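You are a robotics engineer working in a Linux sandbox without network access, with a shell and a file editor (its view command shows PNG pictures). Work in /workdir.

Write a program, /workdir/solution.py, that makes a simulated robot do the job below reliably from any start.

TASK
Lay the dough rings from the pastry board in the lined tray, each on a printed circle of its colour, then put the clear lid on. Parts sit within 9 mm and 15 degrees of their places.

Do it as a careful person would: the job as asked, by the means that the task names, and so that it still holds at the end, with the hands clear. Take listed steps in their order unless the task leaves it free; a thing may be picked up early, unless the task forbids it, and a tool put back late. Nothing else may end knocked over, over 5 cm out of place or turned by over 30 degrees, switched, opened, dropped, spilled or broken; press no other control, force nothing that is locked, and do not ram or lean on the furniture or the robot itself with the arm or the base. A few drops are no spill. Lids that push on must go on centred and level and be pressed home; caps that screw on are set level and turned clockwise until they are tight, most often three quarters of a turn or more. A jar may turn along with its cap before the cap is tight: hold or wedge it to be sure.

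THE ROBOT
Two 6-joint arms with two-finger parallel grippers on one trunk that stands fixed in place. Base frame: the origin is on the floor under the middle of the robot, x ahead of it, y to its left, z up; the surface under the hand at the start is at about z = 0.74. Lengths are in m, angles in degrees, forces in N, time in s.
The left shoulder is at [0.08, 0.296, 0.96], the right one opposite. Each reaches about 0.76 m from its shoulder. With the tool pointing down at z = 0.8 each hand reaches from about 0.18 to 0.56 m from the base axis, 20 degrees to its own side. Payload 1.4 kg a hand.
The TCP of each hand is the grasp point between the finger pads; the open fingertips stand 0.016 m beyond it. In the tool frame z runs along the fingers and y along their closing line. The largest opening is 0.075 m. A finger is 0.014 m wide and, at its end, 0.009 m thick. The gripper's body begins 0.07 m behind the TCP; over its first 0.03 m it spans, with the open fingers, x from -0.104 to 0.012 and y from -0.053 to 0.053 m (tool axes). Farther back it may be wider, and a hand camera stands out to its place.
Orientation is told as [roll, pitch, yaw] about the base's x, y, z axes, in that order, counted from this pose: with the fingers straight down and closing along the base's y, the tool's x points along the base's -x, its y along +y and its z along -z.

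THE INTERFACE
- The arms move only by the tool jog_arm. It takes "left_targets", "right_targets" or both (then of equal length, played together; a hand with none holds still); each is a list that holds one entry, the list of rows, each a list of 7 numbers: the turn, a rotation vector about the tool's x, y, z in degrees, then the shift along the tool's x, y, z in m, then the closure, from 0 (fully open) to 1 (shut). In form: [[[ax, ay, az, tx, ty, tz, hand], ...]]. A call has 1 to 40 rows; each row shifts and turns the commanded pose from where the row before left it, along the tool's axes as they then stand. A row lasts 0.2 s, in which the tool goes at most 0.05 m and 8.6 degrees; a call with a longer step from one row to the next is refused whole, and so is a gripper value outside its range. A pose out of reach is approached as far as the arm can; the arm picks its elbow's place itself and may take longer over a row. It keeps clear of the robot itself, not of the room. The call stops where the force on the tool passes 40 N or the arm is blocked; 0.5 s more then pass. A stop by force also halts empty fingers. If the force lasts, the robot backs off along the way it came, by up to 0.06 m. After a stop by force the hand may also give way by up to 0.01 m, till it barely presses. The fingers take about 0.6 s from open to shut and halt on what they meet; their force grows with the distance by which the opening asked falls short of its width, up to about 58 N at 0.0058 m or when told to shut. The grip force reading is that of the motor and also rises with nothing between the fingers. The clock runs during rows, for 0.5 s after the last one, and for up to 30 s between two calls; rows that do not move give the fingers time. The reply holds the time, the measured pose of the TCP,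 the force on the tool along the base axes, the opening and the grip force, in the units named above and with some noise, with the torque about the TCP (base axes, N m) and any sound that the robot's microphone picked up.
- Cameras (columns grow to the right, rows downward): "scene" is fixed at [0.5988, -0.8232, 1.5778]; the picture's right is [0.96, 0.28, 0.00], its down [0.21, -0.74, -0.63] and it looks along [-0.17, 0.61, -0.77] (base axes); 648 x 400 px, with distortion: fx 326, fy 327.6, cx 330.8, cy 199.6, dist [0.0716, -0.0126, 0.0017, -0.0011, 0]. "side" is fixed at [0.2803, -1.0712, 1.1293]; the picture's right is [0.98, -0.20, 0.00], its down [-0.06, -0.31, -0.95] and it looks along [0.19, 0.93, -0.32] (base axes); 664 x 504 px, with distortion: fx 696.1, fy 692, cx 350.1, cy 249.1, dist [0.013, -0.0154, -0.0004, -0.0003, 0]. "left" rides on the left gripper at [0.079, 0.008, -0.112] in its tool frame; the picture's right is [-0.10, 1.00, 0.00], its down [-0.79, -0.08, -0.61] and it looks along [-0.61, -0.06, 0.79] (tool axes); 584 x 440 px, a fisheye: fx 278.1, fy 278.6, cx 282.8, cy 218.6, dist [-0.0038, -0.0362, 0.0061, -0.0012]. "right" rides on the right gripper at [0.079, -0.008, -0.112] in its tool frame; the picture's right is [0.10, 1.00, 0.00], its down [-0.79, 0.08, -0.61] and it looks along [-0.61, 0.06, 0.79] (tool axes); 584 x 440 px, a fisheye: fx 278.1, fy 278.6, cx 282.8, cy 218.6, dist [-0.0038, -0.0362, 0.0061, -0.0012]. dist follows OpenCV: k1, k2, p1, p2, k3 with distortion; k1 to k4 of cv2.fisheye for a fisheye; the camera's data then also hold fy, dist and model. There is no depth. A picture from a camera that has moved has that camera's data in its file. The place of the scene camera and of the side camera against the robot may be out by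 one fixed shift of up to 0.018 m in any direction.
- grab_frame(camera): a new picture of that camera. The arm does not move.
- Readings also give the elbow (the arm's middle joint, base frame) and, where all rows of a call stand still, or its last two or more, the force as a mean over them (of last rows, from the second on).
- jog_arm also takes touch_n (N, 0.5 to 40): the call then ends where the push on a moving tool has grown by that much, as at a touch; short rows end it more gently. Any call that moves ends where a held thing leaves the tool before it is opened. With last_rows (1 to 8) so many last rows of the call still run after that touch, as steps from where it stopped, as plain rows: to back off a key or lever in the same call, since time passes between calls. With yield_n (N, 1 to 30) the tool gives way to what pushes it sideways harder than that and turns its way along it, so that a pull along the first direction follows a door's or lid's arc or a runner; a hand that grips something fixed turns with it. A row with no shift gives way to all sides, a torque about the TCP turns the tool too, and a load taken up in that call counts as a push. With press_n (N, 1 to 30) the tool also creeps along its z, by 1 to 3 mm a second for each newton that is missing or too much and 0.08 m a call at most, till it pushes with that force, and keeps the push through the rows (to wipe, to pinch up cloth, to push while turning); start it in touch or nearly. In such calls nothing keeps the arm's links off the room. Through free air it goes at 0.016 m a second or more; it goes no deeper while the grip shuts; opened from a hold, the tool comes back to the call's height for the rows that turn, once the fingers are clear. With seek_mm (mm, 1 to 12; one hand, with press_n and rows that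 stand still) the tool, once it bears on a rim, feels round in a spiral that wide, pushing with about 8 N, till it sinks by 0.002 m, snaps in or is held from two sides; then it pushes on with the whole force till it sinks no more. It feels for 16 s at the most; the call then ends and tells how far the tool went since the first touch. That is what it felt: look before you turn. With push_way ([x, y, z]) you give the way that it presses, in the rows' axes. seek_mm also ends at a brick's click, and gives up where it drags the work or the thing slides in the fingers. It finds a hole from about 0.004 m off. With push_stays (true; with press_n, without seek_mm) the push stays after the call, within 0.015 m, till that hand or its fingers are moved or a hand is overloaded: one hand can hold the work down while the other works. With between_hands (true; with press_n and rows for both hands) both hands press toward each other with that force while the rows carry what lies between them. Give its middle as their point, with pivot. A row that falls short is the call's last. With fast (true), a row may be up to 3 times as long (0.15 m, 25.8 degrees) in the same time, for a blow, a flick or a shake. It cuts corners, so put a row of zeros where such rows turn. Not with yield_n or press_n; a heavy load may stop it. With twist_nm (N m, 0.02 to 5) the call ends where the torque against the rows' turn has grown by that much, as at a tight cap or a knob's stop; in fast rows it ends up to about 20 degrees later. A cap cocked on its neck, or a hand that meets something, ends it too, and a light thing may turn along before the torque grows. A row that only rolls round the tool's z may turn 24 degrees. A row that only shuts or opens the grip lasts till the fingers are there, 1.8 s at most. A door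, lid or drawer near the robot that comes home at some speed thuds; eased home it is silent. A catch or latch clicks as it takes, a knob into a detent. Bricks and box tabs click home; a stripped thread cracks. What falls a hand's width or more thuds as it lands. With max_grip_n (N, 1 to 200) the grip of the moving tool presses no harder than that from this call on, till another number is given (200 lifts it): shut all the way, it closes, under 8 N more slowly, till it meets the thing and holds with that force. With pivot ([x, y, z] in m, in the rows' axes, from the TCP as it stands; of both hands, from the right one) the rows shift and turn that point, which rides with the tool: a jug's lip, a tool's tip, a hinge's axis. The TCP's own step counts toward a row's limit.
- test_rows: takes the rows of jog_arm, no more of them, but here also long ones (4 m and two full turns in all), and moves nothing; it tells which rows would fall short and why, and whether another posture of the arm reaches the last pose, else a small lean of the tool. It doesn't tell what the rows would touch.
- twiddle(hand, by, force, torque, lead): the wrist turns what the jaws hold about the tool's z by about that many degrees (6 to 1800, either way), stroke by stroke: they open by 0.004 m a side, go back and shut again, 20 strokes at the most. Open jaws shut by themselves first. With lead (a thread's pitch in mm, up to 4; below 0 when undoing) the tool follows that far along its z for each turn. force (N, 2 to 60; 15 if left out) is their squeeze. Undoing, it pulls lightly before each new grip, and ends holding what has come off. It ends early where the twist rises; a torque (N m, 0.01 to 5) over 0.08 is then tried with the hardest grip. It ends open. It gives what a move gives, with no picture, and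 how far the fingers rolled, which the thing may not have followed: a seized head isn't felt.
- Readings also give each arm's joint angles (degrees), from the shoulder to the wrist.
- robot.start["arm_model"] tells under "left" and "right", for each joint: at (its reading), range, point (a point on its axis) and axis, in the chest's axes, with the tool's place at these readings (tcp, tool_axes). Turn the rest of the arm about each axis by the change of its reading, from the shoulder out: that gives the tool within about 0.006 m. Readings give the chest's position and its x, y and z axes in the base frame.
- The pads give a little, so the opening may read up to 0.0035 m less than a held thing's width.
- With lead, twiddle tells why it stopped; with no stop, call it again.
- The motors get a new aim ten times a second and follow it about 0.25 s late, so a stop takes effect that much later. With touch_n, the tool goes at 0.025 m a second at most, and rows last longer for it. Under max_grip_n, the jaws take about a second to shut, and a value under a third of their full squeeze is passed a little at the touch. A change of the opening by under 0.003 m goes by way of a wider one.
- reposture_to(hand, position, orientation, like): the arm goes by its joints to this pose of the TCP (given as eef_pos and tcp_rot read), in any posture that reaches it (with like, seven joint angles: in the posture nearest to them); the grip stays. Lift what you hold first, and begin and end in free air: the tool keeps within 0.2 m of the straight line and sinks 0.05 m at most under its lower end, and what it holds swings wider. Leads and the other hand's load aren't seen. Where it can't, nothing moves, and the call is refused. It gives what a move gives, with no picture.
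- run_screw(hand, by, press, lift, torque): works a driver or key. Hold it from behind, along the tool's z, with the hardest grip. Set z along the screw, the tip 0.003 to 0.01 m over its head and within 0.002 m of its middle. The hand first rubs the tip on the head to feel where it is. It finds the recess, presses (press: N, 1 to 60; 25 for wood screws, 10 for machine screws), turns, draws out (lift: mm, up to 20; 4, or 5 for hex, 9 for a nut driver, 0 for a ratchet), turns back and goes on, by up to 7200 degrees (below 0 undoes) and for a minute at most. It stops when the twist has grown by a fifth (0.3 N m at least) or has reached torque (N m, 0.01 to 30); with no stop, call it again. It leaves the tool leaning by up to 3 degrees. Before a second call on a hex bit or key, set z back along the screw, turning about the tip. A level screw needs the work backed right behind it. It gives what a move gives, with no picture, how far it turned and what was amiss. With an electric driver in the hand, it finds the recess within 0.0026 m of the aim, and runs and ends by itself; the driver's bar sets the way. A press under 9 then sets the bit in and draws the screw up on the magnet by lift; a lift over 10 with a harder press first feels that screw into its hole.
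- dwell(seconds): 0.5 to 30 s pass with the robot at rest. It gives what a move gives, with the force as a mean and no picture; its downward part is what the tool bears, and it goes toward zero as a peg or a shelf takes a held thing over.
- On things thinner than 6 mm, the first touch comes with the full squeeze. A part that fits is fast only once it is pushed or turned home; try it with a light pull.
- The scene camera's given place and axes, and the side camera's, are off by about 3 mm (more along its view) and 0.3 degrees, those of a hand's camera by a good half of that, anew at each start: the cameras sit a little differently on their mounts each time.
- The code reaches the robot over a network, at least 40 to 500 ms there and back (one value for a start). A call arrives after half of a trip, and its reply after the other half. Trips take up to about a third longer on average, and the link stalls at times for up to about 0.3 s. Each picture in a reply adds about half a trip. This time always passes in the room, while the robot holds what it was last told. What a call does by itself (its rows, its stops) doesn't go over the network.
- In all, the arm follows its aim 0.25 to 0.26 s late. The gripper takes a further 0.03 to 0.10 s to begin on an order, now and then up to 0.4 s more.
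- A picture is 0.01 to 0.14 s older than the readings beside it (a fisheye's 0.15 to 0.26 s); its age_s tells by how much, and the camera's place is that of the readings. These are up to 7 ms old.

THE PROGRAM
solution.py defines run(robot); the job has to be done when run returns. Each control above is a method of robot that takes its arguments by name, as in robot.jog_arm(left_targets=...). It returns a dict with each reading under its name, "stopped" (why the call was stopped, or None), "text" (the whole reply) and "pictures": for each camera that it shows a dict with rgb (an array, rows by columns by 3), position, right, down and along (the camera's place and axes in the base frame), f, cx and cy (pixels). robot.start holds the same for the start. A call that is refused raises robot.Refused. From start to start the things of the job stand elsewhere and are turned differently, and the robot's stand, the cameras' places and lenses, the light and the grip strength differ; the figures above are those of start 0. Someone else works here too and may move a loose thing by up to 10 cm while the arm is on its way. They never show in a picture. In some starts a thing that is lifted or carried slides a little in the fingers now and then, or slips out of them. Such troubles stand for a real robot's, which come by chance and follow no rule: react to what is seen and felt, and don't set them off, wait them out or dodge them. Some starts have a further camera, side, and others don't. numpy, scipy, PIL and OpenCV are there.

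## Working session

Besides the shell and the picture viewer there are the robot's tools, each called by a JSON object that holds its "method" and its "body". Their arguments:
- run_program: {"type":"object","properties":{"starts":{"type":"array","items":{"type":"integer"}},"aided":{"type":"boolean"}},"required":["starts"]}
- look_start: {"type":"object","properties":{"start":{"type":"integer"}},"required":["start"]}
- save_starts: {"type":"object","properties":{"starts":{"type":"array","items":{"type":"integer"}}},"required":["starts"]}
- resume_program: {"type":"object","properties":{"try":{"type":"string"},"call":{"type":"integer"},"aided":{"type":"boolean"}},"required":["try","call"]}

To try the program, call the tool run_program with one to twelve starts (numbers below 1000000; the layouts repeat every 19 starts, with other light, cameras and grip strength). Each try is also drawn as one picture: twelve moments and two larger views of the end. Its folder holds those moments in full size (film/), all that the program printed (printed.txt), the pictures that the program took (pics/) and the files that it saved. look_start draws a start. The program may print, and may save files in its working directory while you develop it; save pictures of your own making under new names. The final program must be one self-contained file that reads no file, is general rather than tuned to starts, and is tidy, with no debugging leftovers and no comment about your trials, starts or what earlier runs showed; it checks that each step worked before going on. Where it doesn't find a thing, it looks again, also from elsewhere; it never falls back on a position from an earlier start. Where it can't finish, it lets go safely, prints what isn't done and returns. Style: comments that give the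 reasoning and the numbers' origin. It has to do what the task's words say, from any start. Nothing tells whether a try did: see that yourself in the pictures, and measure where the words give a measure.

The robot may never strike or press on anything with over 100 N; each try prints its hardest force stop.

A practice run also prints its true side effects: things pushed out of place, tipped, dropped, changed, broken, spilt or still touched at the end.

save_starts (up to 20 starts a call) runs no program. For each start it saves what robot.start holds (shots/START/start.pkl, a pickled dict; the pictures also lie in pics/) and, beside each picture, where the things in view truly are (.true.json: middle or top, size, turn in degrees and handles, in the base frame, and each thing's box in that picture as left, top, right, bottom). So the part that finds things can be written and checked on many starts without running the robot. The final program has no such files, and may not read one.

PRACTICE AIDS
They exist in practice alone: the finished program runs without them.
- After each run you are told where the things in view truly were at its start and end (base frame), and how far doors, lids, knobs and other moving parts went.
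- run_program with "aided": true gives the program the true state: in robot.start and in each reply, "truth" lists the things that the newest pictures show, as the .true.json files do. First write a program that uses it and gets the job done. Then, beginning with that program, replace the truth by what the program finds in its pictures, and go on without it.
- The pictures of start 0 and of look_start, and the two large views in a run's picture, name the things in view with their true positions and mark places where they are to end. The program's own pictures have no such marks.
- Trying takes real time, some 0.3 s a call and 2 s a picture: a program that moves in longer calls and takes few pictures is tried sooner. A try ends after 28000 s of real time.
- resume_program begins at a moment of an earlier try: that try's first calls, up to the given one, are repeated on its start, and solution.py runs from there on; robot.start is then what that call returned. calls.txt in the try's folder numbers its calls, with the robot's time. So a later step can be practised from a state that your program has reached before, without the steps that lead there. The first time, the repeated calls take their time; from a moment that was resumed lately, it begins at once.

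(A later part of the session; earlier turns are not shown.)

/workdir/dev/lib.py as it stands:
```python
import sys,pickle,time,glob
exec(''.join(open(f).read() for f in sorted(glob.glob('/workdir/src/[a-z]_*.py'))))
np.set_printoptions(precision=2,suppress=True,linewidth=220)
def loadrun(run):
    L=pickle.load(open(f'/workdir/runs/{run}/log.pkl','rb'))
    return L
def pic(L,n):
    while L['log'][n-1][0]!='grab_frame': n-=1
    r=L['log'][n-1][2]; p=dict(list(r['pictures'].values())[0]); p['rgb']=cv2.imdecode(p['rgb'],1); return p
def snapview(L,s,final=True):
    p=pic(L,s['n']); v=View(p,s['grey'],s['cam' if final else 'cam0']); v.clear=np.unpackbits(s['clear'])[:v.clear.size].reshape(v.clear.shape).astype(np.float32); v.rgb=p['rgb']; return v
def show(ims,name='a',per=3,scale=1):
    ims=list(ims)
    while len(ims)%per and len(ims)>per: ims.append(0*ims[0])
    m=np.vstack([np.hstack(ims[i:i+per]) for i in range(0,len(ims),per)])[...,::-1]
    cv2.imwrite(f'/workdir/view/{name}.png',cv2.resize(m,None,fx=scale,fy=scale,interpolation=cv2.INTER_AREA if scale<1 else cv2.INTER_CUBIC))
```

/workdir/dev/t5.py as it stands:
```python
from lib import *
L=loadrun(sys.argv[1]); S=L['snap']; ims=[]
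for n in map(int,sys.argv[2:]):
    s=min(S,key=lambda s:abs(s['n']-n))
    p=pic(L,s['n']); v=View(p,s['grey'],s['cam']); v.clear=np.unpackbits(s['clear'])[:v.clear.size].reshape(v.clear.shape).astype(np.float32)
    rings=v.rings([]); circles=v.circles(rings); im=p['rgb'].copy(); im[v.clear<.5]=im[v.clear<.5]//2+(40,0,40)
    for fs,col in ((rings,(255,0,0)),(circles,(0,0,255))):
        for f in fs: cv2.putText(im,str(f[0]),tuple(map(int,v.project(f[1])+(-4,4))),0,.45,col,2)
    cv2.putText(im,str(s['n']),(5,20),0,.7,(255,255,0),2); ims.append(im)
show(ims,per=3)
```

{"method": "run_program", "body": {"starts": [152,154,156,161,164,166,167,168], "aided": true}}

```text
start 152: the program ran to its end; ended at 894 s after 481 calls; force stops 0; side effects: none; picture: runs/024_start152/film.png
truly, at the start (base frame, m): lined tray middle [0.454, -0.204, 0.761], turned -90.0 degrees; plain dough ring middle [0.267, 0.255, 0.757], turned -88.0 degrees; plain dough ring middle [0.417, -0.009, 0.757], turned 1.0 degrees; plain dough ring middle [0.344, 0.303, 0.748], turned 10.0 degrees; plain dough ring middle [0.287, 0.079, 0.757], turned -136.0 degrees; plain dough ring middle [0.636, -0.022, 0.748], turned 149.0 degrees; cocoa dough ring middle [0.358, 0.223, 0.757], turned -2.0 degrees; cocoa dough ring middle [0.502, -0.014, 0.757], turned -143.0 degrees; cocoa dough ring middle [0.288, 0.151, 0.757], turned 157.0 degrees; cocoa dough ring middle [0.359, 0.078, 0.757], turned 132.0 degrees; cocoa dough ring middle [0.436, 0.176, 0.757], turned -47.0 degrees; pandan dough ring middle [0.287, 0.007, 0.757], turned -69.0 degrees; pandan dough ring middle [0.478, 0.31, 0.748], turned -128.0 degrees; pandan dough ring middle [0.689, 0.164, 0.748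], turned 66.0 degrees; pandan dough ring middle [0.666, 0.252, 0.748], turned 47.0 degrees; pandan dough ring middle [0.431, 0.079, 0.757], turned 40.0 degrees
truly, at the end (base frame, m): lined tray middle [0.46, -0.203, 0.761], turned -90.0 degrees; plain dough ring middle [0.4, -0.139, 0.752], turned -80.0 degrees; plain dough ring middle [0.577, -0.138, 0.752], turned 3.0 degrees; plain dough ring middle [0.46, -0.141, 0.752], turned -98.0 degrees; plain dough ring middle [0.521, -0.139, 0.752], turned -176.0 degrees; plain dough ring middle [0.341, -0.139, 0.752], turned -179.0 degrees; cocoa dough ring middle [0.4, -0.203, 0.752], turned -36.0 degrees; cocoa dough ring middle [0.576, -0.204, 0.752], turned -164.0 degrees; cocoa dough ring middle [0.345, -0.203, 0.752], turned 119.0 degrees; cocoa dough ring middle [0.521, -0.203, 0.752], turned 98.0 degrees; cocoa dough ring middle [0.461, -0.203, 0.752], turned -91.0 degrees; pandan dough ring middle [0.517, -0.266, 0.752], turned -89.0 degrees; pandan dough ring middle [0.403, -0.266, 0.752], turned 130.0 degrees; pandan dough ring middle [0.343, -0.268, 0.752], turned 26.0 degrees; pandan dough ring middle [0.461, -0.268, 0.752], turned 8.0 degrees; pandan dough ring middle [0.576, -0.264, 0.752], turned 31.0 degrees
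145 shove [-19.3 -50.3] 6
152 Setback: the place for a ring has moved or is taken
430 shove [-58.7   0. ] 0
551 Setback: a ring is not where it was
758 shove [58.7  0. ] 0
Not done: the lid is not on
TRUE n 15 worst 3.6 mean 1.8 tray [6. 1.]

start 154: the program ran to its end; ended at 866 s after 429 calls; force stops 0; side effects: none; picture: runs/024_start154/film.png
truly, at the start (base frame, m): lined tray middle [0.53, -0.103, 0.761], turned -92.0 degrees; plain dough ring middle [0.387, 0.323, 0.757], turned 90.0 degrees; plain dough ring middle [0.459, 0.107, 0.757], turned -161.0 degrees; plain dough ring middle [0.531, 0.251, 0.757], turned -27.0 degrees; plain dough ring middle [0.387, 0.179, 0.757], turned -136.0 degrees; plain dough ring middle [0.659, 0.135, 0.753], turned 111.0 degrees; cocoa dough ring middle [0.458, 0.323, 0.757], turned -2.0 degrees; cocoa dough ring middle [0.542, 0.113, 0.757], turned 161.0 degrees; cocoa dough ring middle [0.388, 0.251, 0.757], turned 157.0 degrees; cocoa dough ring middle [0.492, 0.442, 0.748], turned 167.0 degrees; cocoa dough ring middle [0.7, 0.351, 0.748], turned 29.0 degrees; pandan dough ring middle [0.387, 0.107, 0.757], turned -69.0 degrees; pandan dough ring middle [0.531, 0.324, 0.757], turned -94.0 degrees; pandan dough ring middle [0.574, 0.431, 0.748], turned 174.0 degrees; pandan dough ring middle [0.4, 0.47, 0.748], turned 58.0 degrees; pandan dough ring middle [0.636, 0.241, 0.757], turned -177.0 degrees
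truly, at the end (base frame, m): lined tray middle [0.531, -0.104, 0.761], turned -92.0 degrees; plain dough ring middle [0.474, -0.04, 0.752], turned 37.0 degrees; plain dough ring middle [0.649, -0.045, 0.752], turned 161.0 degrees; plain dough ring middle [0.533, -0.041, 0.752], turned -74.0 degrees; plain dough ring middle [0.594, -0.043, 0.752], turned -155.0 degrees; plain dough ring middle [0.417, -0.037, 0.752], turned 80.0 degrees; cocoa dough ring middle [0.533, -0.104, 0.752], turned -46.0 degrees; cocoa dough ring middle [0.649, -0.108, 0.752], turned 121.0 degrees; cocoa dough ring middle [0.589, -0.105, 0.752], turned 99.0 degrees; cocoa dough ring middle [0.476, -0.106, 0.752], turned 105.0 degrees; cocoa dough ring middle [0.413, -0.099, 0.752], turned 18.0 degrees; pandan dough ring middle [0.645, -0.172, 0.752], turned -85.0 degrees; pandan dough ring middle [0.589, -0.167, 0.752], turned -130.0 degrees; pandan dough ring middle [0.471, -0.164, 0.752], turned 106.0 degrees; pandan dough ring middle [0.53, -0.167, 0.752], turned 16.0 degrees; pandan dough ring middle [0.41, -0.164, 0.752], turned 137.0 degrees
162 shove [-49.6 -15.4] 0
168 Setback: the place for a ring has moved or is taken
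423 shove [58.7  0. ] 0
432 Setback: the place for a ring has moved or is taken
786 shove [-47.  -63.7] 0
789 Setback: the right arm stopped: stopped in row 11 (right hand): the held thing left the tool; the commanded pose is now
797 Setback: the tray has moved
The rings lie on their circles and the lid is on.
TRUE n 15 worst 5.5 mean 2.0 tray [ 1. -1.]

start 156: the program ran to its end; ended at 939 s after 499 calls; force stops 0; side effects: none; picture: runs/024_start156/film.png
truly, at the start (base frame, m): lined tray middle [0.484, -0.203, 0.761], turned -89.0 degrees; plain dough ring middle [0.3, 0.233, 0.757], turned -9.0 degrees; plain dough ring middle [0.45, -0.003, 0.757], turned 9.0 degrees; plain dough ring middle [0.52, 0.301, 0.748], turned -11.0 degrees; plain dough ring middle [0.337, 0.079, 0.757], turned -136.0 degrees; plain dough ring middle [0.644, 0.026, 0.748], turned -70.0 degrees; cocoa dough ring middle [0.314, 0.337, 0.748], turned 163.0 degrees; cocoa dough ring middle [0.648, 0.302, 0.748], turned -80.0 degrees; cocoa dough ring middle [0.338, 0.151, 0.757], turned 157.0 degrees; cocoa dough ring middle [0.459, 0.077, 0.757], turned -6.0 degrees; cocoa dough ring middle [0.369, 0.246, 0.757], turned 2.0 degrees; pandan dough ring middle [0.541, 0.073, 0.757], turned -92.0 degrees; pandan dough ring middle [0.481, 0.224, 0.757], turned -94.0 degrees; pandan dough ring middle [0.756, 0.035, 0.748], turned -166.0 degrees; pandan dough ring middle [0.409, 0.151, 0.757], turned 65.0 degrees; pandan dough ring middle [0.519, 0.145, 0.757], turned -88.0 degrees
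truly, at the end (base frame, m): lined tray middle [0.486, -0.199, 0.761], turned -89.0 degrees; plain dough ring middle [0.43, -0.133, 0.752], turned -15.0 degrees; plain dough ring middle [0.601, -0.133, 0.752], turned 12.0 degrees; plain dough ring middle [0.485, -0.14, 0.752], turned -118.0 degrees; plain dough ring middle [0.543, -0.133, 0.752], turned -154.0 degrees; plain dough ring middle [0.37, -0.136, 0.752], turned -81.0 degrees; cocoa dough ring middle [0.428, -0.201, 0.752], turned 80.0 degrees; cocoa dough ring middle [0.366, -0.204, 0.752], turned -104.0 degrees; cocoa dough ring middle [0.544, -0.198, 0.752], turned 114.0 degrees; cocoa dough ring middle [0.603, -0.198, 0.752], turned -43.0 degrees; cocoa dough ring middle [0.486, -0.198, 0.752], turned -5.0 degrees; pandan dough ring middle [0.544, -0.262, 0.752], turned -84.0 degrees; pandan dough ring middle [0.427, -0.264, 0.752], turned -125.0 degrees; pandan dough ring middle [0.37, -0.264, 0.752], turned 158.0 degrees; pandan dough ring middle [0.604, -0.262, 0.752], turned 46.0 degrees; pandan dough ring middle [0.487, -0.264, 0.752], turned -176.0 degrees
148 shove [-55.7 -54.1] 0
156 Setback: the place for a ring has moved or is taken
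291 shove [ 64.1 -45.1] 0
298 Setback: the place for a ring has moved or is taken
802 shove [58.7  0. ] 0
Not done: the lid is not on
TRUE n 15 worst 5.3 mean 1.9 tray [2. 4.]

start 161: the program ran to its end; ended at 1055 s after 489 calls; force stops 0; side effects: none; picture: runs/024_start161/film.png
truly, at the start (base frame, m): lined tray middle [0.47, -0.195, 0.761], turned -90.0 degrees; plain dough ring middle [0.312, 0.196, 0.757], turned -68.0 degrees; plain dough ring middle [0.409, 0.007, 0.757], turned -161.0 degrees; plain dough ring middle [0.481, 0.151, 0.757], turned -27.0 degrees; plain dough ring middle [0.304, 0.089, 0.757], turned -36.0 degrees; plain dough ring middle [0.595, 0.001, 0.757], turned 171.0 degrees; cocoa dough ring middle [0.408, 0.223, 0.757], turned -2.0 degrees; cocoa dough ring middle [0.577, 0.1, 0.757], turned -98.0 degrees; cocoa dough ring middle [0.419, 0.319, 0.748], turned 95.0 degrees; cocoa dough ring middle [0.409, 0.078, 0.757], turned 132.0 degrees; cocoa dough ring middle [0.606, 0.269, 0.754], turned 131.0 degrees; pandan dough ring middle [0.312, -0.011, 0.757], turned 61.0 degrees; pandan dough ring middle [0.481, 0.224, 0.757], turned -94.0 degrees; pandan dough ring middle [0.732, 0.162, 0.748], turned 43.0 degrees; pandan dough ring middle [0.309, 0.358, 0.748], turned -63.0 degrees; pandan dough ring middle [0.687, 0.008, 0.748], turned 3.0 degrees
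truly, at the end (base frame, m): lined tray middle [0.469, -0.194, 0.761], turned -90.0 degrees; plain dough ring middle [0.409, -0.13, 0.752], turned -79.0 degrees; plain dough ring middle [0.585, -0.127, 0.752], turned -163.0 degrees; plain dough ring middle [0.468, -0.132, 0.752], turned -60.0 degrees; plain dough ring middle [0.528, -0.13, 0.752], turned -73.0 degrees; plain dough ring middle [0.353, -0.13, 0.752], turned -159.0 degrees; cocoa dough ring middle [0.528, -0.196, 0.752], turned -59.0 degrees; cocoa dough ring middle [0.47, -0.194, 0.752], turned -176.0 degrees; cocoa dough ring middle [0.413, -0.192, 0.752], turned 21.0 degrees; cocoa dough ring middle [0.586, -0.195, 0.752], turned 95.0 degrees; cocoa dough ring middle [0.354, -0.19, 0.752], turned 53.0 degrees; pandan dough ring middle [0.585, -0.258, 0.752], turned 46.0 degrees; pandan dough ring middle [0.527, -0.257, 0.752], turned -126.0 degrees; pandan dough ring middle [0.469, -0.258, 0.752], turned 11.0 degrees; pandan dough ring middle [0.35, -0.258, 0.752], turned -80.0 degrees; pandan dough ring middle [0.409, -0.259, 0.752], turned -16.0 degrees
141 shove [ 52.1 -24.8] 0
149 Setback: the place for a ring has moved or is taken
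427 shove [-58.7   0. ] 0
608 Setback: the jaws closed to 0.049 m, not well on a ring
1016 shove [-58.7   0. ] 0
The rings lie on their circles and the lid is on.
TRUE n 15 worst 4.7 mean 1.8 tray [-1.  1.]

start 164: the program ran to its end; ended at 1247 s after 648 calls; force stops 1, the hardest at 40 N; side effects: none; picture: runs/024_start164/film.png
truly, at the start (base frame, m): lined tray middle [0.595, -0.208, 0.761], turned -91.0 degrees; plain dough ring middle [0.731, 0.246, 0.748], turned 158.0 degrees; plain dough ring middle [0.459, 0.007, 0.757], turned -161.0 degrees; plain dough ring middle [0.591, 0.336, 0.748], turned -137.0 degrees; plain dough ring middle [0.53, 0.243, 0.757], turned -94.0 degrees; plain dough ring middle [0.569, -0.012, 0.757], turned 83.0 degrees; cocoa dough ring middle [0.458, 0.223, 0.757], turned -2.0 degrees; cocoa dough ring middle [0.724, -0.011, 0.748], turned 132.0 degrees; cocoa dough ring middle [0.388, 0.151, 0.757], turned 157.0 degrees; cocoa dough ring middle [0.459, 0.078, 0.757], turned 132.0 degrees; cocoa dough ring middle [0.604, 0.223, 0.757], turned 174.0 degrees; pandan dough ring middle [0.387, 0.007, 0.757], turned -69.0 degrees; pandan dough ring middle [0.366, 0.345, 0.748], turned -153.0 degrees; pandan dough ring middle [0.363, 0.234, 0.757], turned -119.0 degrees; pandan dough ring middle [0.779, 0.102, 0.748], turned -73.0 degrees; pandan dough ring middle [0.531, 0.079, 0.757], turned 40.0 degrees
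truly, at the end (base frame, m): lined tray middle [0.598, -0.212, 0.761], turned -92.0 degrees; plain dough ring middle [0.486, -0.146, 0.752], turned 110.0 degrees; plain dough ring middle [0.72, -0.157, 0.752], turned -168.0 degrees; plain dough ring middle [0.542, -0.145, 0.752], turned 86.0 degrees; plain dough ring middle [0.601, -0.149, 0.752], turned -111.0 degrees; plain dough ring middle [0.659, -0.15, 0.752], turned 80.0 degrees; cocoa dough ring middle [0.598, -0.214, 0.752], turned -62.0 degrees; cocoa dough ring middle [0.481, -0.209, 0.752], turned 103.0 degrees; cocoa dough ring middle [0.655, -0.213, 0.752], turned 93.0 degrees; cocoa dough ring middle [0.716, -0.217, 0.752], turned 89.0 degrees; cocoa dough ring middle [0.539, -0.211, 0.752], turned 115.0 degrees; pandan dough ring middle [0.712, -0.278, 0.752], turned -81.0 degrees; pandan dough ring middle [0.537, -0.274, 0.752], turned 167.0 degrees; pandan dough ring middle [0.596, -0.276, 0.752], turned 103.0 degrees; pandan dough ring middle [0.477, -0.274, 0.752], turned -111.0 degrees; pandan dough ring middle [0.654, -0.28, 0.752], turned 44.0 degrees
68 shove [ 47.4 -63.8] 0
76 Setback: the right arm stopped: stopped in row 5 (right hand): the force on the tool passed its limit at 40 N (the read
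432 shove [-29.1 -52.9] 0
439 Setback: the place for a ring has moved or is taken
1132 shove [-58.7   0. ] 0
1144 Setback: the tray has moved
The rings lie on their circles and the lid is on.
TRUE n 15 worst 5.7 mean 1.8 tray [ 3. -4.]

start 166: the program ran to its end; ended at 1614 s after 767 calls; force stops 0; side effects: none; picture: runs/024_start166/film.png
truly, at the start (base frame, m): lined tray middle [0.443, -0.196, 0.761], turned -89.0 degrees; plain dough ring middle [0.271, 0.336, 0.748], turned -13.0 degrees; plain dough ring middle [0.359, 0.007, 0.757], turned -161.0 degrees; plain dough ring middle [0.431, 0.151, 0.757], turned -27.0 degrees; plain dough ring middle [0.229, 0.126, 0.753], turned -6.0 degrees; plain dough ring middle [0.556, 0.31, 0.748], turned 80.0 degrees; cocoa dough ring middle [0.358, 0.223, 0.757], turned -2.0 degrees; cocoa dough ring middle [0.431, 0.006, 0.757], turned 107.0 degrees; cocoa dough ring middle [0.529, 0.047, 0.757], turned 62.0 degrees; cocoa dough ring middle [0.359, 0.078, 0.757], turned 132.0 degrees; cocoa dough ring middle [0.504, 0.223, 0.757], turned 174.0 degrees; pandan dough ring middle [0.287, 0.007, 0.757], turned -69.0 degrees; pandan dough ring middle [0.431, 0.223, 0.757], turned -94.0 degrees; pandan dough ring middle [0.503, 0.151, 0.757], turned -119.0 degrees; pandan dough ring middle [0.38, 0.351, 0.748], turned -42.0 degrees; pandan dough ring middle [0.705, 0.049, 0.748], turned -50.0 degrees
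truly, at the end (base frame, m): lined tray middle [0.444, -0.192, 0.761], turned -88.0 degrees; plain dough ring middle [0.385, -0.127, 0.752], turned -144.0 degrees; plain dough ring middle [0.559, -0.124, 0.752], turned -163.0 degrees; plain dough ring middle [0.502, -0.125, 0.752], turned -33.0 degrees; plain dough ring middle [0.324, -0.128, 0.752], turned -43.0 degrees; plain dough ring middle [0.44, -0.127, 0.752], turned 25.0 degrees; cocoa dough ring middle [0.387, -0.194, 0.752], turned -28.0 degrees; cocoa dough ring middle [0.561, -0.189, 0.752], turned 79.0 degrees; cocoa dough ring middle [0.444, -0.194, 0.752], turned 45.0 degrees; cocoa dough ring middle [0.504, -0.19, 0.752], turned 94.0 degrees; cocoa dough ring middle [0.639, -0.198, 0.765], turned 98.0 degrees; pandan dough ring middle [0.562, -0.255, 0.752], turned -87.0 degrees; pandan dough ring middle [0.387, -0.258, 0.751], turned 51.0 degrees; pandan dough ring middle [0.507, -0.25, 0.752], turned 152.0 degrees; pandan dough ring middle [0.446, -0.255, 0.752], turned -36.0 degrees; pandan dough ring middle [0.328, -0.259, 0.752], turned -126.0 degrees
172 shove [-15.5 -16.4] 0
181 Setback: the place for a ring has moved or is taken
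456 shove [58.7  0. ] 0
459 Setback: the left arm stopped: stopped in row 10 (left hand): the held thing left the tool; the commanded pose is now t
496 Setback: the jaws closed to 0.050 m, not well on a ring
792 Setback: a ring is not where it was
811 Setback: a ring is not where it was
1250 Setback: a ring is not where it was
1268 Setback: a ring is not where it was
1310 Setback: the place for a ring has moved or is taken
1465 shove [-51.1 -34.8] 0
Not done: a cocoa circle has no ring on it; the lid is not on
TRUE n 15 worst 79.4 mean 7.3 tray [1. 4.]

start 167: the program ran to its end; ended at 961 s after 473 calls; force stops 1, the hardest at 40 N; side effects: none; picture: runs/024_start167/film.png
truly, at the start (base frame, m): lined tray middle [0.432, -0.204, 0.761], turned -88.0 degrees; plain dough ring middle [0.33, 0.348, 0.748], turned 116.0 degrees; plain dough ring middle [0.359, 0.007, 0.757], turned -161.0 degrees; plain dough ring middle [0.462, 0.103, 0.757], turned 3.0 degrees; plain dough ring middle [0.287, 0.079, 0.757], turned -136.0 degrees; plain dough ring middle [0.675, 0.156, 0.748], turned -115.0 degrees; cocoa dough ring middle [0.358, 0.223, 0.757], turned -2.0 degrees; cocoa dough ring middle [0.488, -0.008, 0.757], turned -53.0 degrees; cocoa dough ring middle [0.232, 0.158, 0.754], turned 177.0 degrees; cocoa dough ring middle [0.614, 0.287, 0.748], turned 57.0 degrees; cocoa dough ring middle [0.514, 0.188, 0.757], turned 144.0 degrees; pandan dough ring middle [0.247, -0.005, 0.757], turned 136.0 degrees; pandan dough ring middle [0.243, 0.311, 0.748], turned -122.0 degrees; pandan dough ring middle [0.448, 0.329, 0.748], turned -98.0 degrees; pandan dough ring middle [0.359, 0.151, 0.757], turned 65.0 degrees; pandan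 dough ring middle [0.679, -0.057, 0.748], turned -112.0 degrees
truly, at the end (base frame, m): lined tray middle [0.433, -0.204, 0.761], turned -88.0 degrees; plain dough ring middle [0.371, -0.139, 0.752], turned 72.0 degrees; plain dough ring middle [0.547, -0.137, 0.752], turned -165.0 degrees; plain dough ring middle [0.488, -0.137, 0.752], turned -89.0 degrees; plain dough ring middle [0.429, -0.139, 0.752], turned -130.0 degrees; plain dough ring middle [0.318, -0.147, 0.752], turned -142.0 degrees; cocoa dough ring middle [0.491, -0.203, 0.752], turned -60.0 degrees; cocoa dough ring middle [0.549, -0.2, 0.752], turned -76.0 degrees; cocoa dough ring middle [0.318, -0.208, 0.752], turned 76.0 degrees; cocoa dough ring middle [0.372, -0.205, 0.752], turned 12.0 degrees; cocoa dough ring middle [0.438, -0.204, 0.752], turned 124.0 degrees; pandan dough ring middle [0.495, -0.266, 0.752], turned 101.0 degrees; pandan dough ring middle [0.319, -0.275, 0.752], turned 119.0 degrees; pandan dough ring middle [0.437, -0.268, 0.752], turned -143.0 degrees; pandan dough ring middle [0.552, -0.264, 0.752], turned -43.0 degrees; pandan dough ring middle [0.375, -0.27, 0.752], turned -68.0 degrees
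119 shove [ 23.3 -16.2] 0
129 Setback: the place for a ring has moved or is taken
390 shove [29.7 -6.4] 0
433 Setback: the place for a ring has moved or is taken
588 Setback: the left arm stopped: stopped in row 1 (left hand): the force on the tool passed its limit at 40 N (the readin
648 Setback: the jaws closed to 0.050 m, not well on a ring
930 shove [-58.7   0. ] 0
The rings lie on their circles and the lid is on.
TRUE n 15 worst 5.6 mean 2.3 tray [1. 0.]

start 168: the program ran to its end; ended at 1443 s after 748 calls; force stops 0; side effects: none; picture: runs/024_start168/film.png
truly, at the start (base frame, m): lined tray middle [0.42, -0.195, 0.761], turned -90.0 degrees; plain dough ring middle [0.228, 0.238, 0.753], turned -53.0 degrees; plain dough ring middle [0.345, -0.015, 0.757], turned 54.0 degrees; plain dough ring middle [0.431, 0.151, 0.757], turned -27.0 degrees; plain dough ring middle [0.287, 0.079, 0.757], turned -136.0 degrees; plain dough ring middle [0.503, 0.079, 0.757], turned -52.0 degrees; cocoa dough ring middle [0.346, 0.353, 0.748], turned 12.0 degrees; cocoa dough ring middle [0.633, 0.181, 0.748], turned 45.0 degrees; cocoa dough ring middle [0.288, 0.151, 0.757], turned 157.0 degrees; cocoa dough ring middle [0.458, 0.252, 0.757], turned -80.0 degrees; cocoa dough ring middle [0.658, -0.035, 0.748], turned -75.0 degrees; pandan dough ring middle [0.227, -0.021, 0.752], turned -164.0 degrees; pandan dough ring middle [0.469, 0.325, 0.748], turned -87.0 degrees; pandan dough ring middle [0.66, 0.316, 0.748], turned 63.0 degrees; pandan dough ring middle [0.359, 0.151, 0.757], turned 65.0 degrees; pandan dough ring middle [0.431, 0.079, 0.757], turned 40.0 degrees
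truly, at the end (base frame, m): lined tray middle [0.421, -0.194, 0.761], turned -90.0 degrees; plain dough ring middle [0.303, -0.128, 0.752], turned -111.0 degrees; plain dough ring middle [0.538, -0.131, 0.752], turned -30.0 degrees; plain dough ring middle [0.481, -0.132, 0.752], turned -51.0 degrees; plain dough ring middle [0.361, -0.131, 0.752], turned -133.0 degrees; plain dough ring middle [0.421, -0.131, 0.752], turned -77.0 degrees; cocoa dough ring middle [0.363, -0.194, 0.752], turned -26.0 degrees; cocoa dough ring middle [0.42, -0.194, 0.752], turned 21.0 degrees; cocoa dough ring middle [0.537, -0.194, 0.752], turned 123.0 degrees; cocoa dough ring middle [0.48, -0.196, 0.752], turned -126.0 degrees; cocoa dough ring middle [0.306, -0.195, 0.752], turned -32.0 degrees; pandan dough ring middle [0.304, -0.258, 0.752], turned -132.0 degrees; pandan dough ring middle [0.421, -0.257, 0.752], turned -130.0 degrees; pandan dough ring middle [0.363, -0.259, 0.752], turned 15.0 degrees; pandan dough ring middle [0.481, -0.257, 0.752], turned 32.0 degrees; pandan dough ring middle [0.536, -0.259, 0.752], turned 34.0 degrees
164 shove [-51.5 -16.4] 3
327 shove [ 65.7 -40. ] 0
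333 Setback: the place for a ring has moved or is taken
827 shove [-33.2 -36.7] -7
940 Setback: the tray has moved
1013 Setback: the tray was not found
1086 Setback: the tray was not found
1156 Setback: the tray was not found
1224 Setback: the tray was not found
1297 Setback: the tray was not found
1368 Setback: the tray was not found
1435 Setback: the tray was not found
Not done: the lid is not on
TRUE n 15 worst 2.6 mean 1.6 tray [1. 1.]
```

```bash
cd /workdir/runs; awk '$2>=825 && $2<=960' 024_start168/events.txt | cut -c1-200 | head -64; echo; grep -B5 -A2 "force on" 024_start16[47]/events.txt -h | cut -c1-260
```

```text
413   825   trim [ 1.  -1.7  2.8] -> [-0.1 -0.4 -0.2] 1
414   827   grip 0.0195 39.9 at [ 408.1 -499.1  760.7]
414   827 SHOVE [-33.2 -36.7] -6.9201842651276735
416   830   fitlid 78 [ 407.3 -499.6  839.1] [-0.2  0.1  0.2] change [-0.1 -0.   0.7] [-0.2  0.1  0.2]
416   830   see r (0, 8) 15 T [0. 0. 0.] UNUSED
418   832   fitlid 78 [ 407.4 -499.5  839.3] [-0.2  0.   0.2] change [0. 0. 0.] [ 0. -0.  0.]
418   832   see r (0, 8) 0 - [0. 0. 0.] -0[ 511. -192.  756.] -1[ 503. -254.  752.] -2[ 439. -309.  752.] -2[ 495. -317.  752.] -0[ 455. -186.  756.] -0[ 394. -178.  756.] -1[ 446. -248.  752.] -1[ 38
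420   834   fitlid 78 [ 407.8 -499.2  835.4] [ 0.2 -0.3  0.1] change [ 0.  -0.  -0.1] [ 0.1 -0.  -0.1]
420   834   see r (0, 8) 6 - [ 0. -0.  0.] +0[ 486. -130.  748.] +0[ 420. -129.  748.] +1[ 481. -200.  748.] +1[ 362. -199.  748.] +1[ 420. -199.  748.] +1[ 539. -199.  748.] 
422   839   fitlid 77 [ 390.4 -237.6  839.2] [ 0.8 -0.2 -6.8] change [ 0.1 -0.  -0.1] [ 0.2 -0.1 -0.2]
422   839   see r (0, 10) 7 T [0. 0. 0.] +0[ 362. -138.  752.] +0[ 303. -135.  752.] +0[ 423. -137.  752.] +0[ 486. -139.  752.] +1[ 363. -202.  752.] +2[ 363. -267.  752.] +2[ 305. -267.  752.] -0[ 4
424   842   fitlid 78 [ 422.2 -201.7  814.2] [ 0.1 -0.4 -0.7] change [-0.1 -0.   0. ] [ 0.1  0.  -0. ]
424   842   see r (4, 7) 9 T [ 0.4 -0.   0.3] +2[ 483. -267.  752.] +2[ 422. -267.  752.] 
426   844   fitlid 78 [ 423.1 -202.2  799.3] [ 0.2 -0.4 -0.4] change [-0. -0. -0.] [ 0.  0. -0.]
426   844   see r (6, 7) 9 T [-0.3 -0.1 -0.2] 
426   844   trim [ 1.1  0.6  3.8  1.1 -0.1  2.5] -> [ 1.1  0.6  3.8  1.1 -0.1  2.5] 0
429   850   grip 0.0445 0.1 at [ 422.5 -202.9  796.7]
432   854   fitlid 136 [ 420.6 -203.   783.5] [ 0.1 -0.  -0.7] change [-27.1  -9.2  34. ] [ 0.1 -0.   8.3]
432   854   fitlid 136 [ 420.6 -203.   783.5] [ 0.1 -0.  -0.7] change [-0.  0.  0.] [-0.  0.  0.]
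432   854   fitlid 136 [ 420.6 -203.   783.5] [ 0.1 -0.  -0.7] change [ 0. -0.  0.] [ 0. -0.  0.]
432   854   fitlid 136 [ 420.6 -203.   783.5] [ 0.1  0.  -0.7] change [-2.7  0.7  1.5] [ 0.1  0.  -0.7]
432   854   fitlid 136 [ 420.6 -203.   783.5] [ 0.1 -0.  -0.7] change [ 0. -0.  0.] [ 0. -0.  0.]
432   854   fitlid 136 [ 420.6 -203.   783.5] [ 0.1 -0.  -0.7] change [ 0. -0. -0.] [ 0. -0. -0.]
432   854   see r (8, 10) 10 T [0.3 0.2 0.3] +0[ 542. -139.  752.] ~0[ 0.5 -5.   0.7] 
432   854 LIDSITS False [ -0.8 -56.6   0.4] [ 0.2 -0.1  3.3]
434   858   fitlid 117 [ 422.4 -202.6  784. ] [ 0.2 -0.2 -0.9] change [1.  0.1 0. ] [ 0.  -0.1 -0.2]
434   858   see r (8, 8) 10 T [-0.5 -0.1 -0.1] 
436   861   fitlid 90 [ 421.1 -203.1  783.6] [ 0.  -0.1 -0.9] change [-0.5 -0.4 -0.3] [-0.1  0.1  0.1]
436   861   see r (5, 6) 10 T [0.1 0.1 0. ] 
437   863   trim [-0.1 -0.1  0.9] -> [-0.1 -0.1  0.9] 0
438   865   grip 0.0197 40.6 at [ 420.9 -202.5  796.3]
440   868   fitlid 79 [ 419.1 -202.6  837. ] [-0.   0.2 -0.5] change [-0.  -0.   0.5] [-0.1  0.   0.2]
440   868   see r (7, 8) 10 T [ 0.4 -0.4 -0.1] ~0[-2.7  4.4  0.8] 
442   870   fitlid 78 [ 420.1 -202.5  837.1] [-0.  -0.  -0.5] change [0.1 0.  0. ] [ 0. -0.  0.]
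442   870   see r (8, 8) 10 T [ 0.  -0.2 -0. ] 
444   872   fitlid 78 [ 421.6 -137.4  841.2] [ 0.2 -0.1 -0.5] change [-0.  -0.   0.1] [-0.1  0.  -0. ]
444   872   see r (6, 8) 9 T [-0.   0.6 -0. ] -1[ 362. -202.  750.] 
446   875   fitlid 78 [ 424.1 -137.5  813.7] [ 0.3 -0.5 -0.3] change [ 0.1  0.  -0. ] [-0. -0. -0.]
446   875   see r (2, 3) 9 T [-0.2 -0.  -0.1] 
448   877   fitlid 79 [ 422.8 -136.7  799. ] [ 0.3 -0.2 -0.5] change [-0.1 -0.  -0. ] [ 0.  0. -0.]
448   877   see r (2, 2) 9 T [ 0.  -0.1  0. ] 
448   877   trim [0.5 1.7 3.4 0.5 1.8 2.7] -> [0.5 1.7 3.4 0.5 1.8 2.7] 0
451   883   grip 0.0446 0.1 at [ 421.8 -136.1  802.9]
454   888   fitlid 0 none
454   888   fitlid 143 [ 422.2 -138.5  788.4] [ 2.4 -0.4 -0.5] change [-2.3 -4.   6.4] [ 2.4 -0.3  2.5]
454   888   fitlid 144 [ 422.2 -138.5  788.3] [ 2.4 -0.4 -0.5] change [ 0. -0. -0.] [-0.  0.  0.]
454   888   fitlid 144 [ 422.2 -138.5  788.4] [ 2.4 -0.4 -0.5] change [ 0. -0.  0.] [0. 0. 0.]
454   888   see r (2, 2) 9 T [-0.1  0.3  0.1] 
454   888 LIDSITS False [-0.2  0.8  5. ] [ 2.4 -0.4  0. ]
456   892   fitlid 115 [ 423.  -137.7  788.6] [ 2.4 -0.3 -0.9] change [0.8 0.2 0.1] [ 0.   0.1 -0.3]
456   892   see r (4, 4) 9 T [-0.3  0.5 -0.1] ~0[-2.7 -2.4  5. ] 
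458   895   fitlid 90 [ 422.6 -137.5  788.8] [ 2.5 -0.2 -0.6] change [ 0.  -0.3  0.3] [-0.   0.1  0.2]
458   895   see r (4, 4) 9 T [ 0.  0. -0.] 
459   897   trim [-0.7  1.5 -0.5] -> [-0.7  1.5 -0.5] 0
460   899   grip 0.0197 39.6 at [ 421.5 -136.7  800.5]
462   901   fitlid 75 [ 421.4 -137.6  836.2] [ 0.1 -0.1 -0.4] change [-0.3  0.6  0.3] [0.1 0.  0.3]
462   901   see r (6, 7) 9 T [ 0.1 -0.   0.5] 
464   903   fitlid 75 [ 421.5 -138.2  836.5] [ 0.1  0.  -0.6] change [-0.   0.2 -0. ] [-0. -0.  0.]
464   903   see r (6, 8) 9 T [0.3 0.2 0.4] 
466   905   fitlid 75 [ 422.  -138.   839.7] [ 0.1  0.1 -0.1] change [-0.   0.1 -0. ] [-0.  0.  0.]
466   905   see r (6, 8) 9 T [ 0.  -0.2 -0. ] 
468   907   fitlid 75 [ 422.3 -137.7  812.8] [ 0.1 -0.1 -0.7] change [ 0.2 -0.  -0. ] [-0.  -0.  -0.1]
468   907   see r (3, 3) 9 T [-0.5 -0.3 -0.1] 
470   910   fitlid 76 [ 423.  -138.2  798.8] [ 0.1 -0.1 -0.3] change [-0.1 -0.1 -0. ] [ 0.1 -0.1 -0. ]

 36    68   held [ 1.1  0.  12. ] 44
 36    68 SHOVE [ 47.4 -63.8] 0.0
 36    68 LAY [ 750. -298.  752.] 0.003 cost 1001.6 yaw/tilt 0 43 open 57
 38    74   inhand (array([ 3.3,  1.2, 11.2]), np.float64(0.6)) -> [ 2.2  1.3 13. ]
 38    74   see r (0, 0) 14 T [0. 0. 0.] 
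 39    76 SETBACK the right arm stopped: stopped in row 5 (right hand): the force on the tool passed its limit at 40 N (the readings are from after the stop); the commanded pose is now the measured one
 41    80 plan 1 0.2s None
 46    92   grip 0.0749 0.0 at [457.6  62.3 761.7]
--
281   572 plan 4 2.2s -14.6
281   572 PICK left pandan [263. 307. 746.] cost 1.5 yaw/tilt -58 0 open 63
283   580   see l (1, 1) 15 T [-0.3  0.1 -0.1] 
285   582   see l (1, 1) 15 T [-0.2  0.  -0.1] 
287   586   trim [ 2.5 -0.7  0.2] -> [1.7 0.8 0.8] 1
289   588 SETBACK the left arm stopped: stopped in row 1 (left hand): the force on the tool passed its limit at 40 N (the readings are from after the stop); the commanded pose is now the measured one
291   591   grip 0.067 0.0 at [270.7 307.6 746.8]
292   593 plan 4 1.7s -12.9
```

```bash
cd /workdir/runs; cat 0*/printed.txt | grep -h "^TRUE" | sed 's/.*tray//' | tr -d '[]' | awk '{d=sqrt($1*$1+$2*$2); n++; if(d>8) print d} END{print n, "runs"}'; grep -l "ring is not where" 0{1,2}*/printed.txt | wc -l; grep -l "lid is not where" 0*/printed.txt
```

```text
11.6619
65 runs
30
019_start12/printed.txt
```

```bash
cd /workdir/dev; cat > t20.py <<'E'
from lib import *
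L=loadrun(sys.argv[1]); hand=sys.argv[2]
for n in range(int(sys.argv[3]),int(sys.argv[4])+1):
    name,k,r=L['log'][n-1]
    if hand+'_force' in r: print(n,name,len(k.get(hand+'_targets',[[]])[0]),r['time_s'],np.array(r[hand+'_eef_pos'])*1000,'F',r[hand+'_force'],'M',r[hand+'_moment'],r[hand+'_opening'],r[hand+'_joint angles'],(r.get('stopped') or '')[:40])
E
OMP_NUM_THREADS=1 python3 t20.py 024_start167 left 282 293; OMP_NUM_THREADS=1 python3 t5.py 024_start167 283 285 | tail -3; grep -i "hardest\|stop" ../runs/024_start167/printed.txt | head
```

```text
282 jog_arm 22 579.5 [242.9 313.1 831.1] F [2.6, -2.2, -0.6] M [0.04, -0.05, 0.0] 0.0626 [6.4, -1.0, 0.0, 142.2, 40.2, 90.3, -48.1] 
284 jog_arm 8 582.1 [245.  312.9 780.1] F [-0.8, -0.4, 2.1] M [0.01, 0.03, 0.01] 0.0626 [6.6, 9.8, 0.0, 146.7, 24.9, 90.4, -48.1] 
286 jog_arm 5 584.0 [245.6 312.4 759.1] F [0.8, 0.4, 3.0] M [0.04, 0.04, -0.01] 0.0626 [6.6, 14.9, 0.0, 148.0, 18.3, 90.3, -48.0] 
287 jog_arm 4 585.5 [244.7 313.8 759.7] F [-1.5, -0.7, 0.4] M [0.03, -0.06, -0.01] 0.0626 [6.2, 14.9, 0.0, 147.9, 18.7, 90.4, -48.0] 
288 jog_arm 4 586.9 [245.4 313.6 755.4] F [-0.3, 0.8, 5.6] M [-0.2, 0.11, -0.01] 0.0626 [6.3, 16.0, 0.0, 147.9, 17.5, 90.4, -48.0] 
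289 jog_arm 2 588.0 [245.8 313.2 755.6] F [0.1, 0.4, 2.4] M [-0.01, 0.07, 0.0] 0.057 [6.4, 16.0, 0.0, 147.9, 17.5, 90.3, -48.0] stopped in row 1 (left hand): the force 
290 dwell 0 589.6 [245.8 313.2 755.6] F [-0.4, 0.3, 1.1] M [0.01, -0.04, -0.02] 0.057 [6.4, 16.0, 0.0, 147.9, 17.5, 90.3, -48.0] 
291 jog_arm 2 590.9 [249.5 314.4 756.4] F [1.4, 0.8, -0.3] M [0.07, -0.03, 0.02] 0.067 [6.4, 15.9, 0.0, 147.7, 17.1, 90.9, -48.1] 
292 jog_arm 8 593.1 [251.3 314.3 835.6] F [0.2, 0.0, -3.8] M [0.02, -0.06, 0.01] 0.067 [6.3, -1.0, 0.0, 140.9, 40.4, 90.9, -48.2] 
293 jog_arm 2 595.9 [251.1 314.4 835.7] F [2.1, -0.7, -1.1] M [-0.02, 0.02, -0.02] 0.0729 [6.3, -1.0, 0.0, 140.9, 40.5, 91.0, -48.2] 
588 Setback: the left arm stopped: stopped in row 1 (left hand): the force on the tool passed its limit at 40 N (the readin
```

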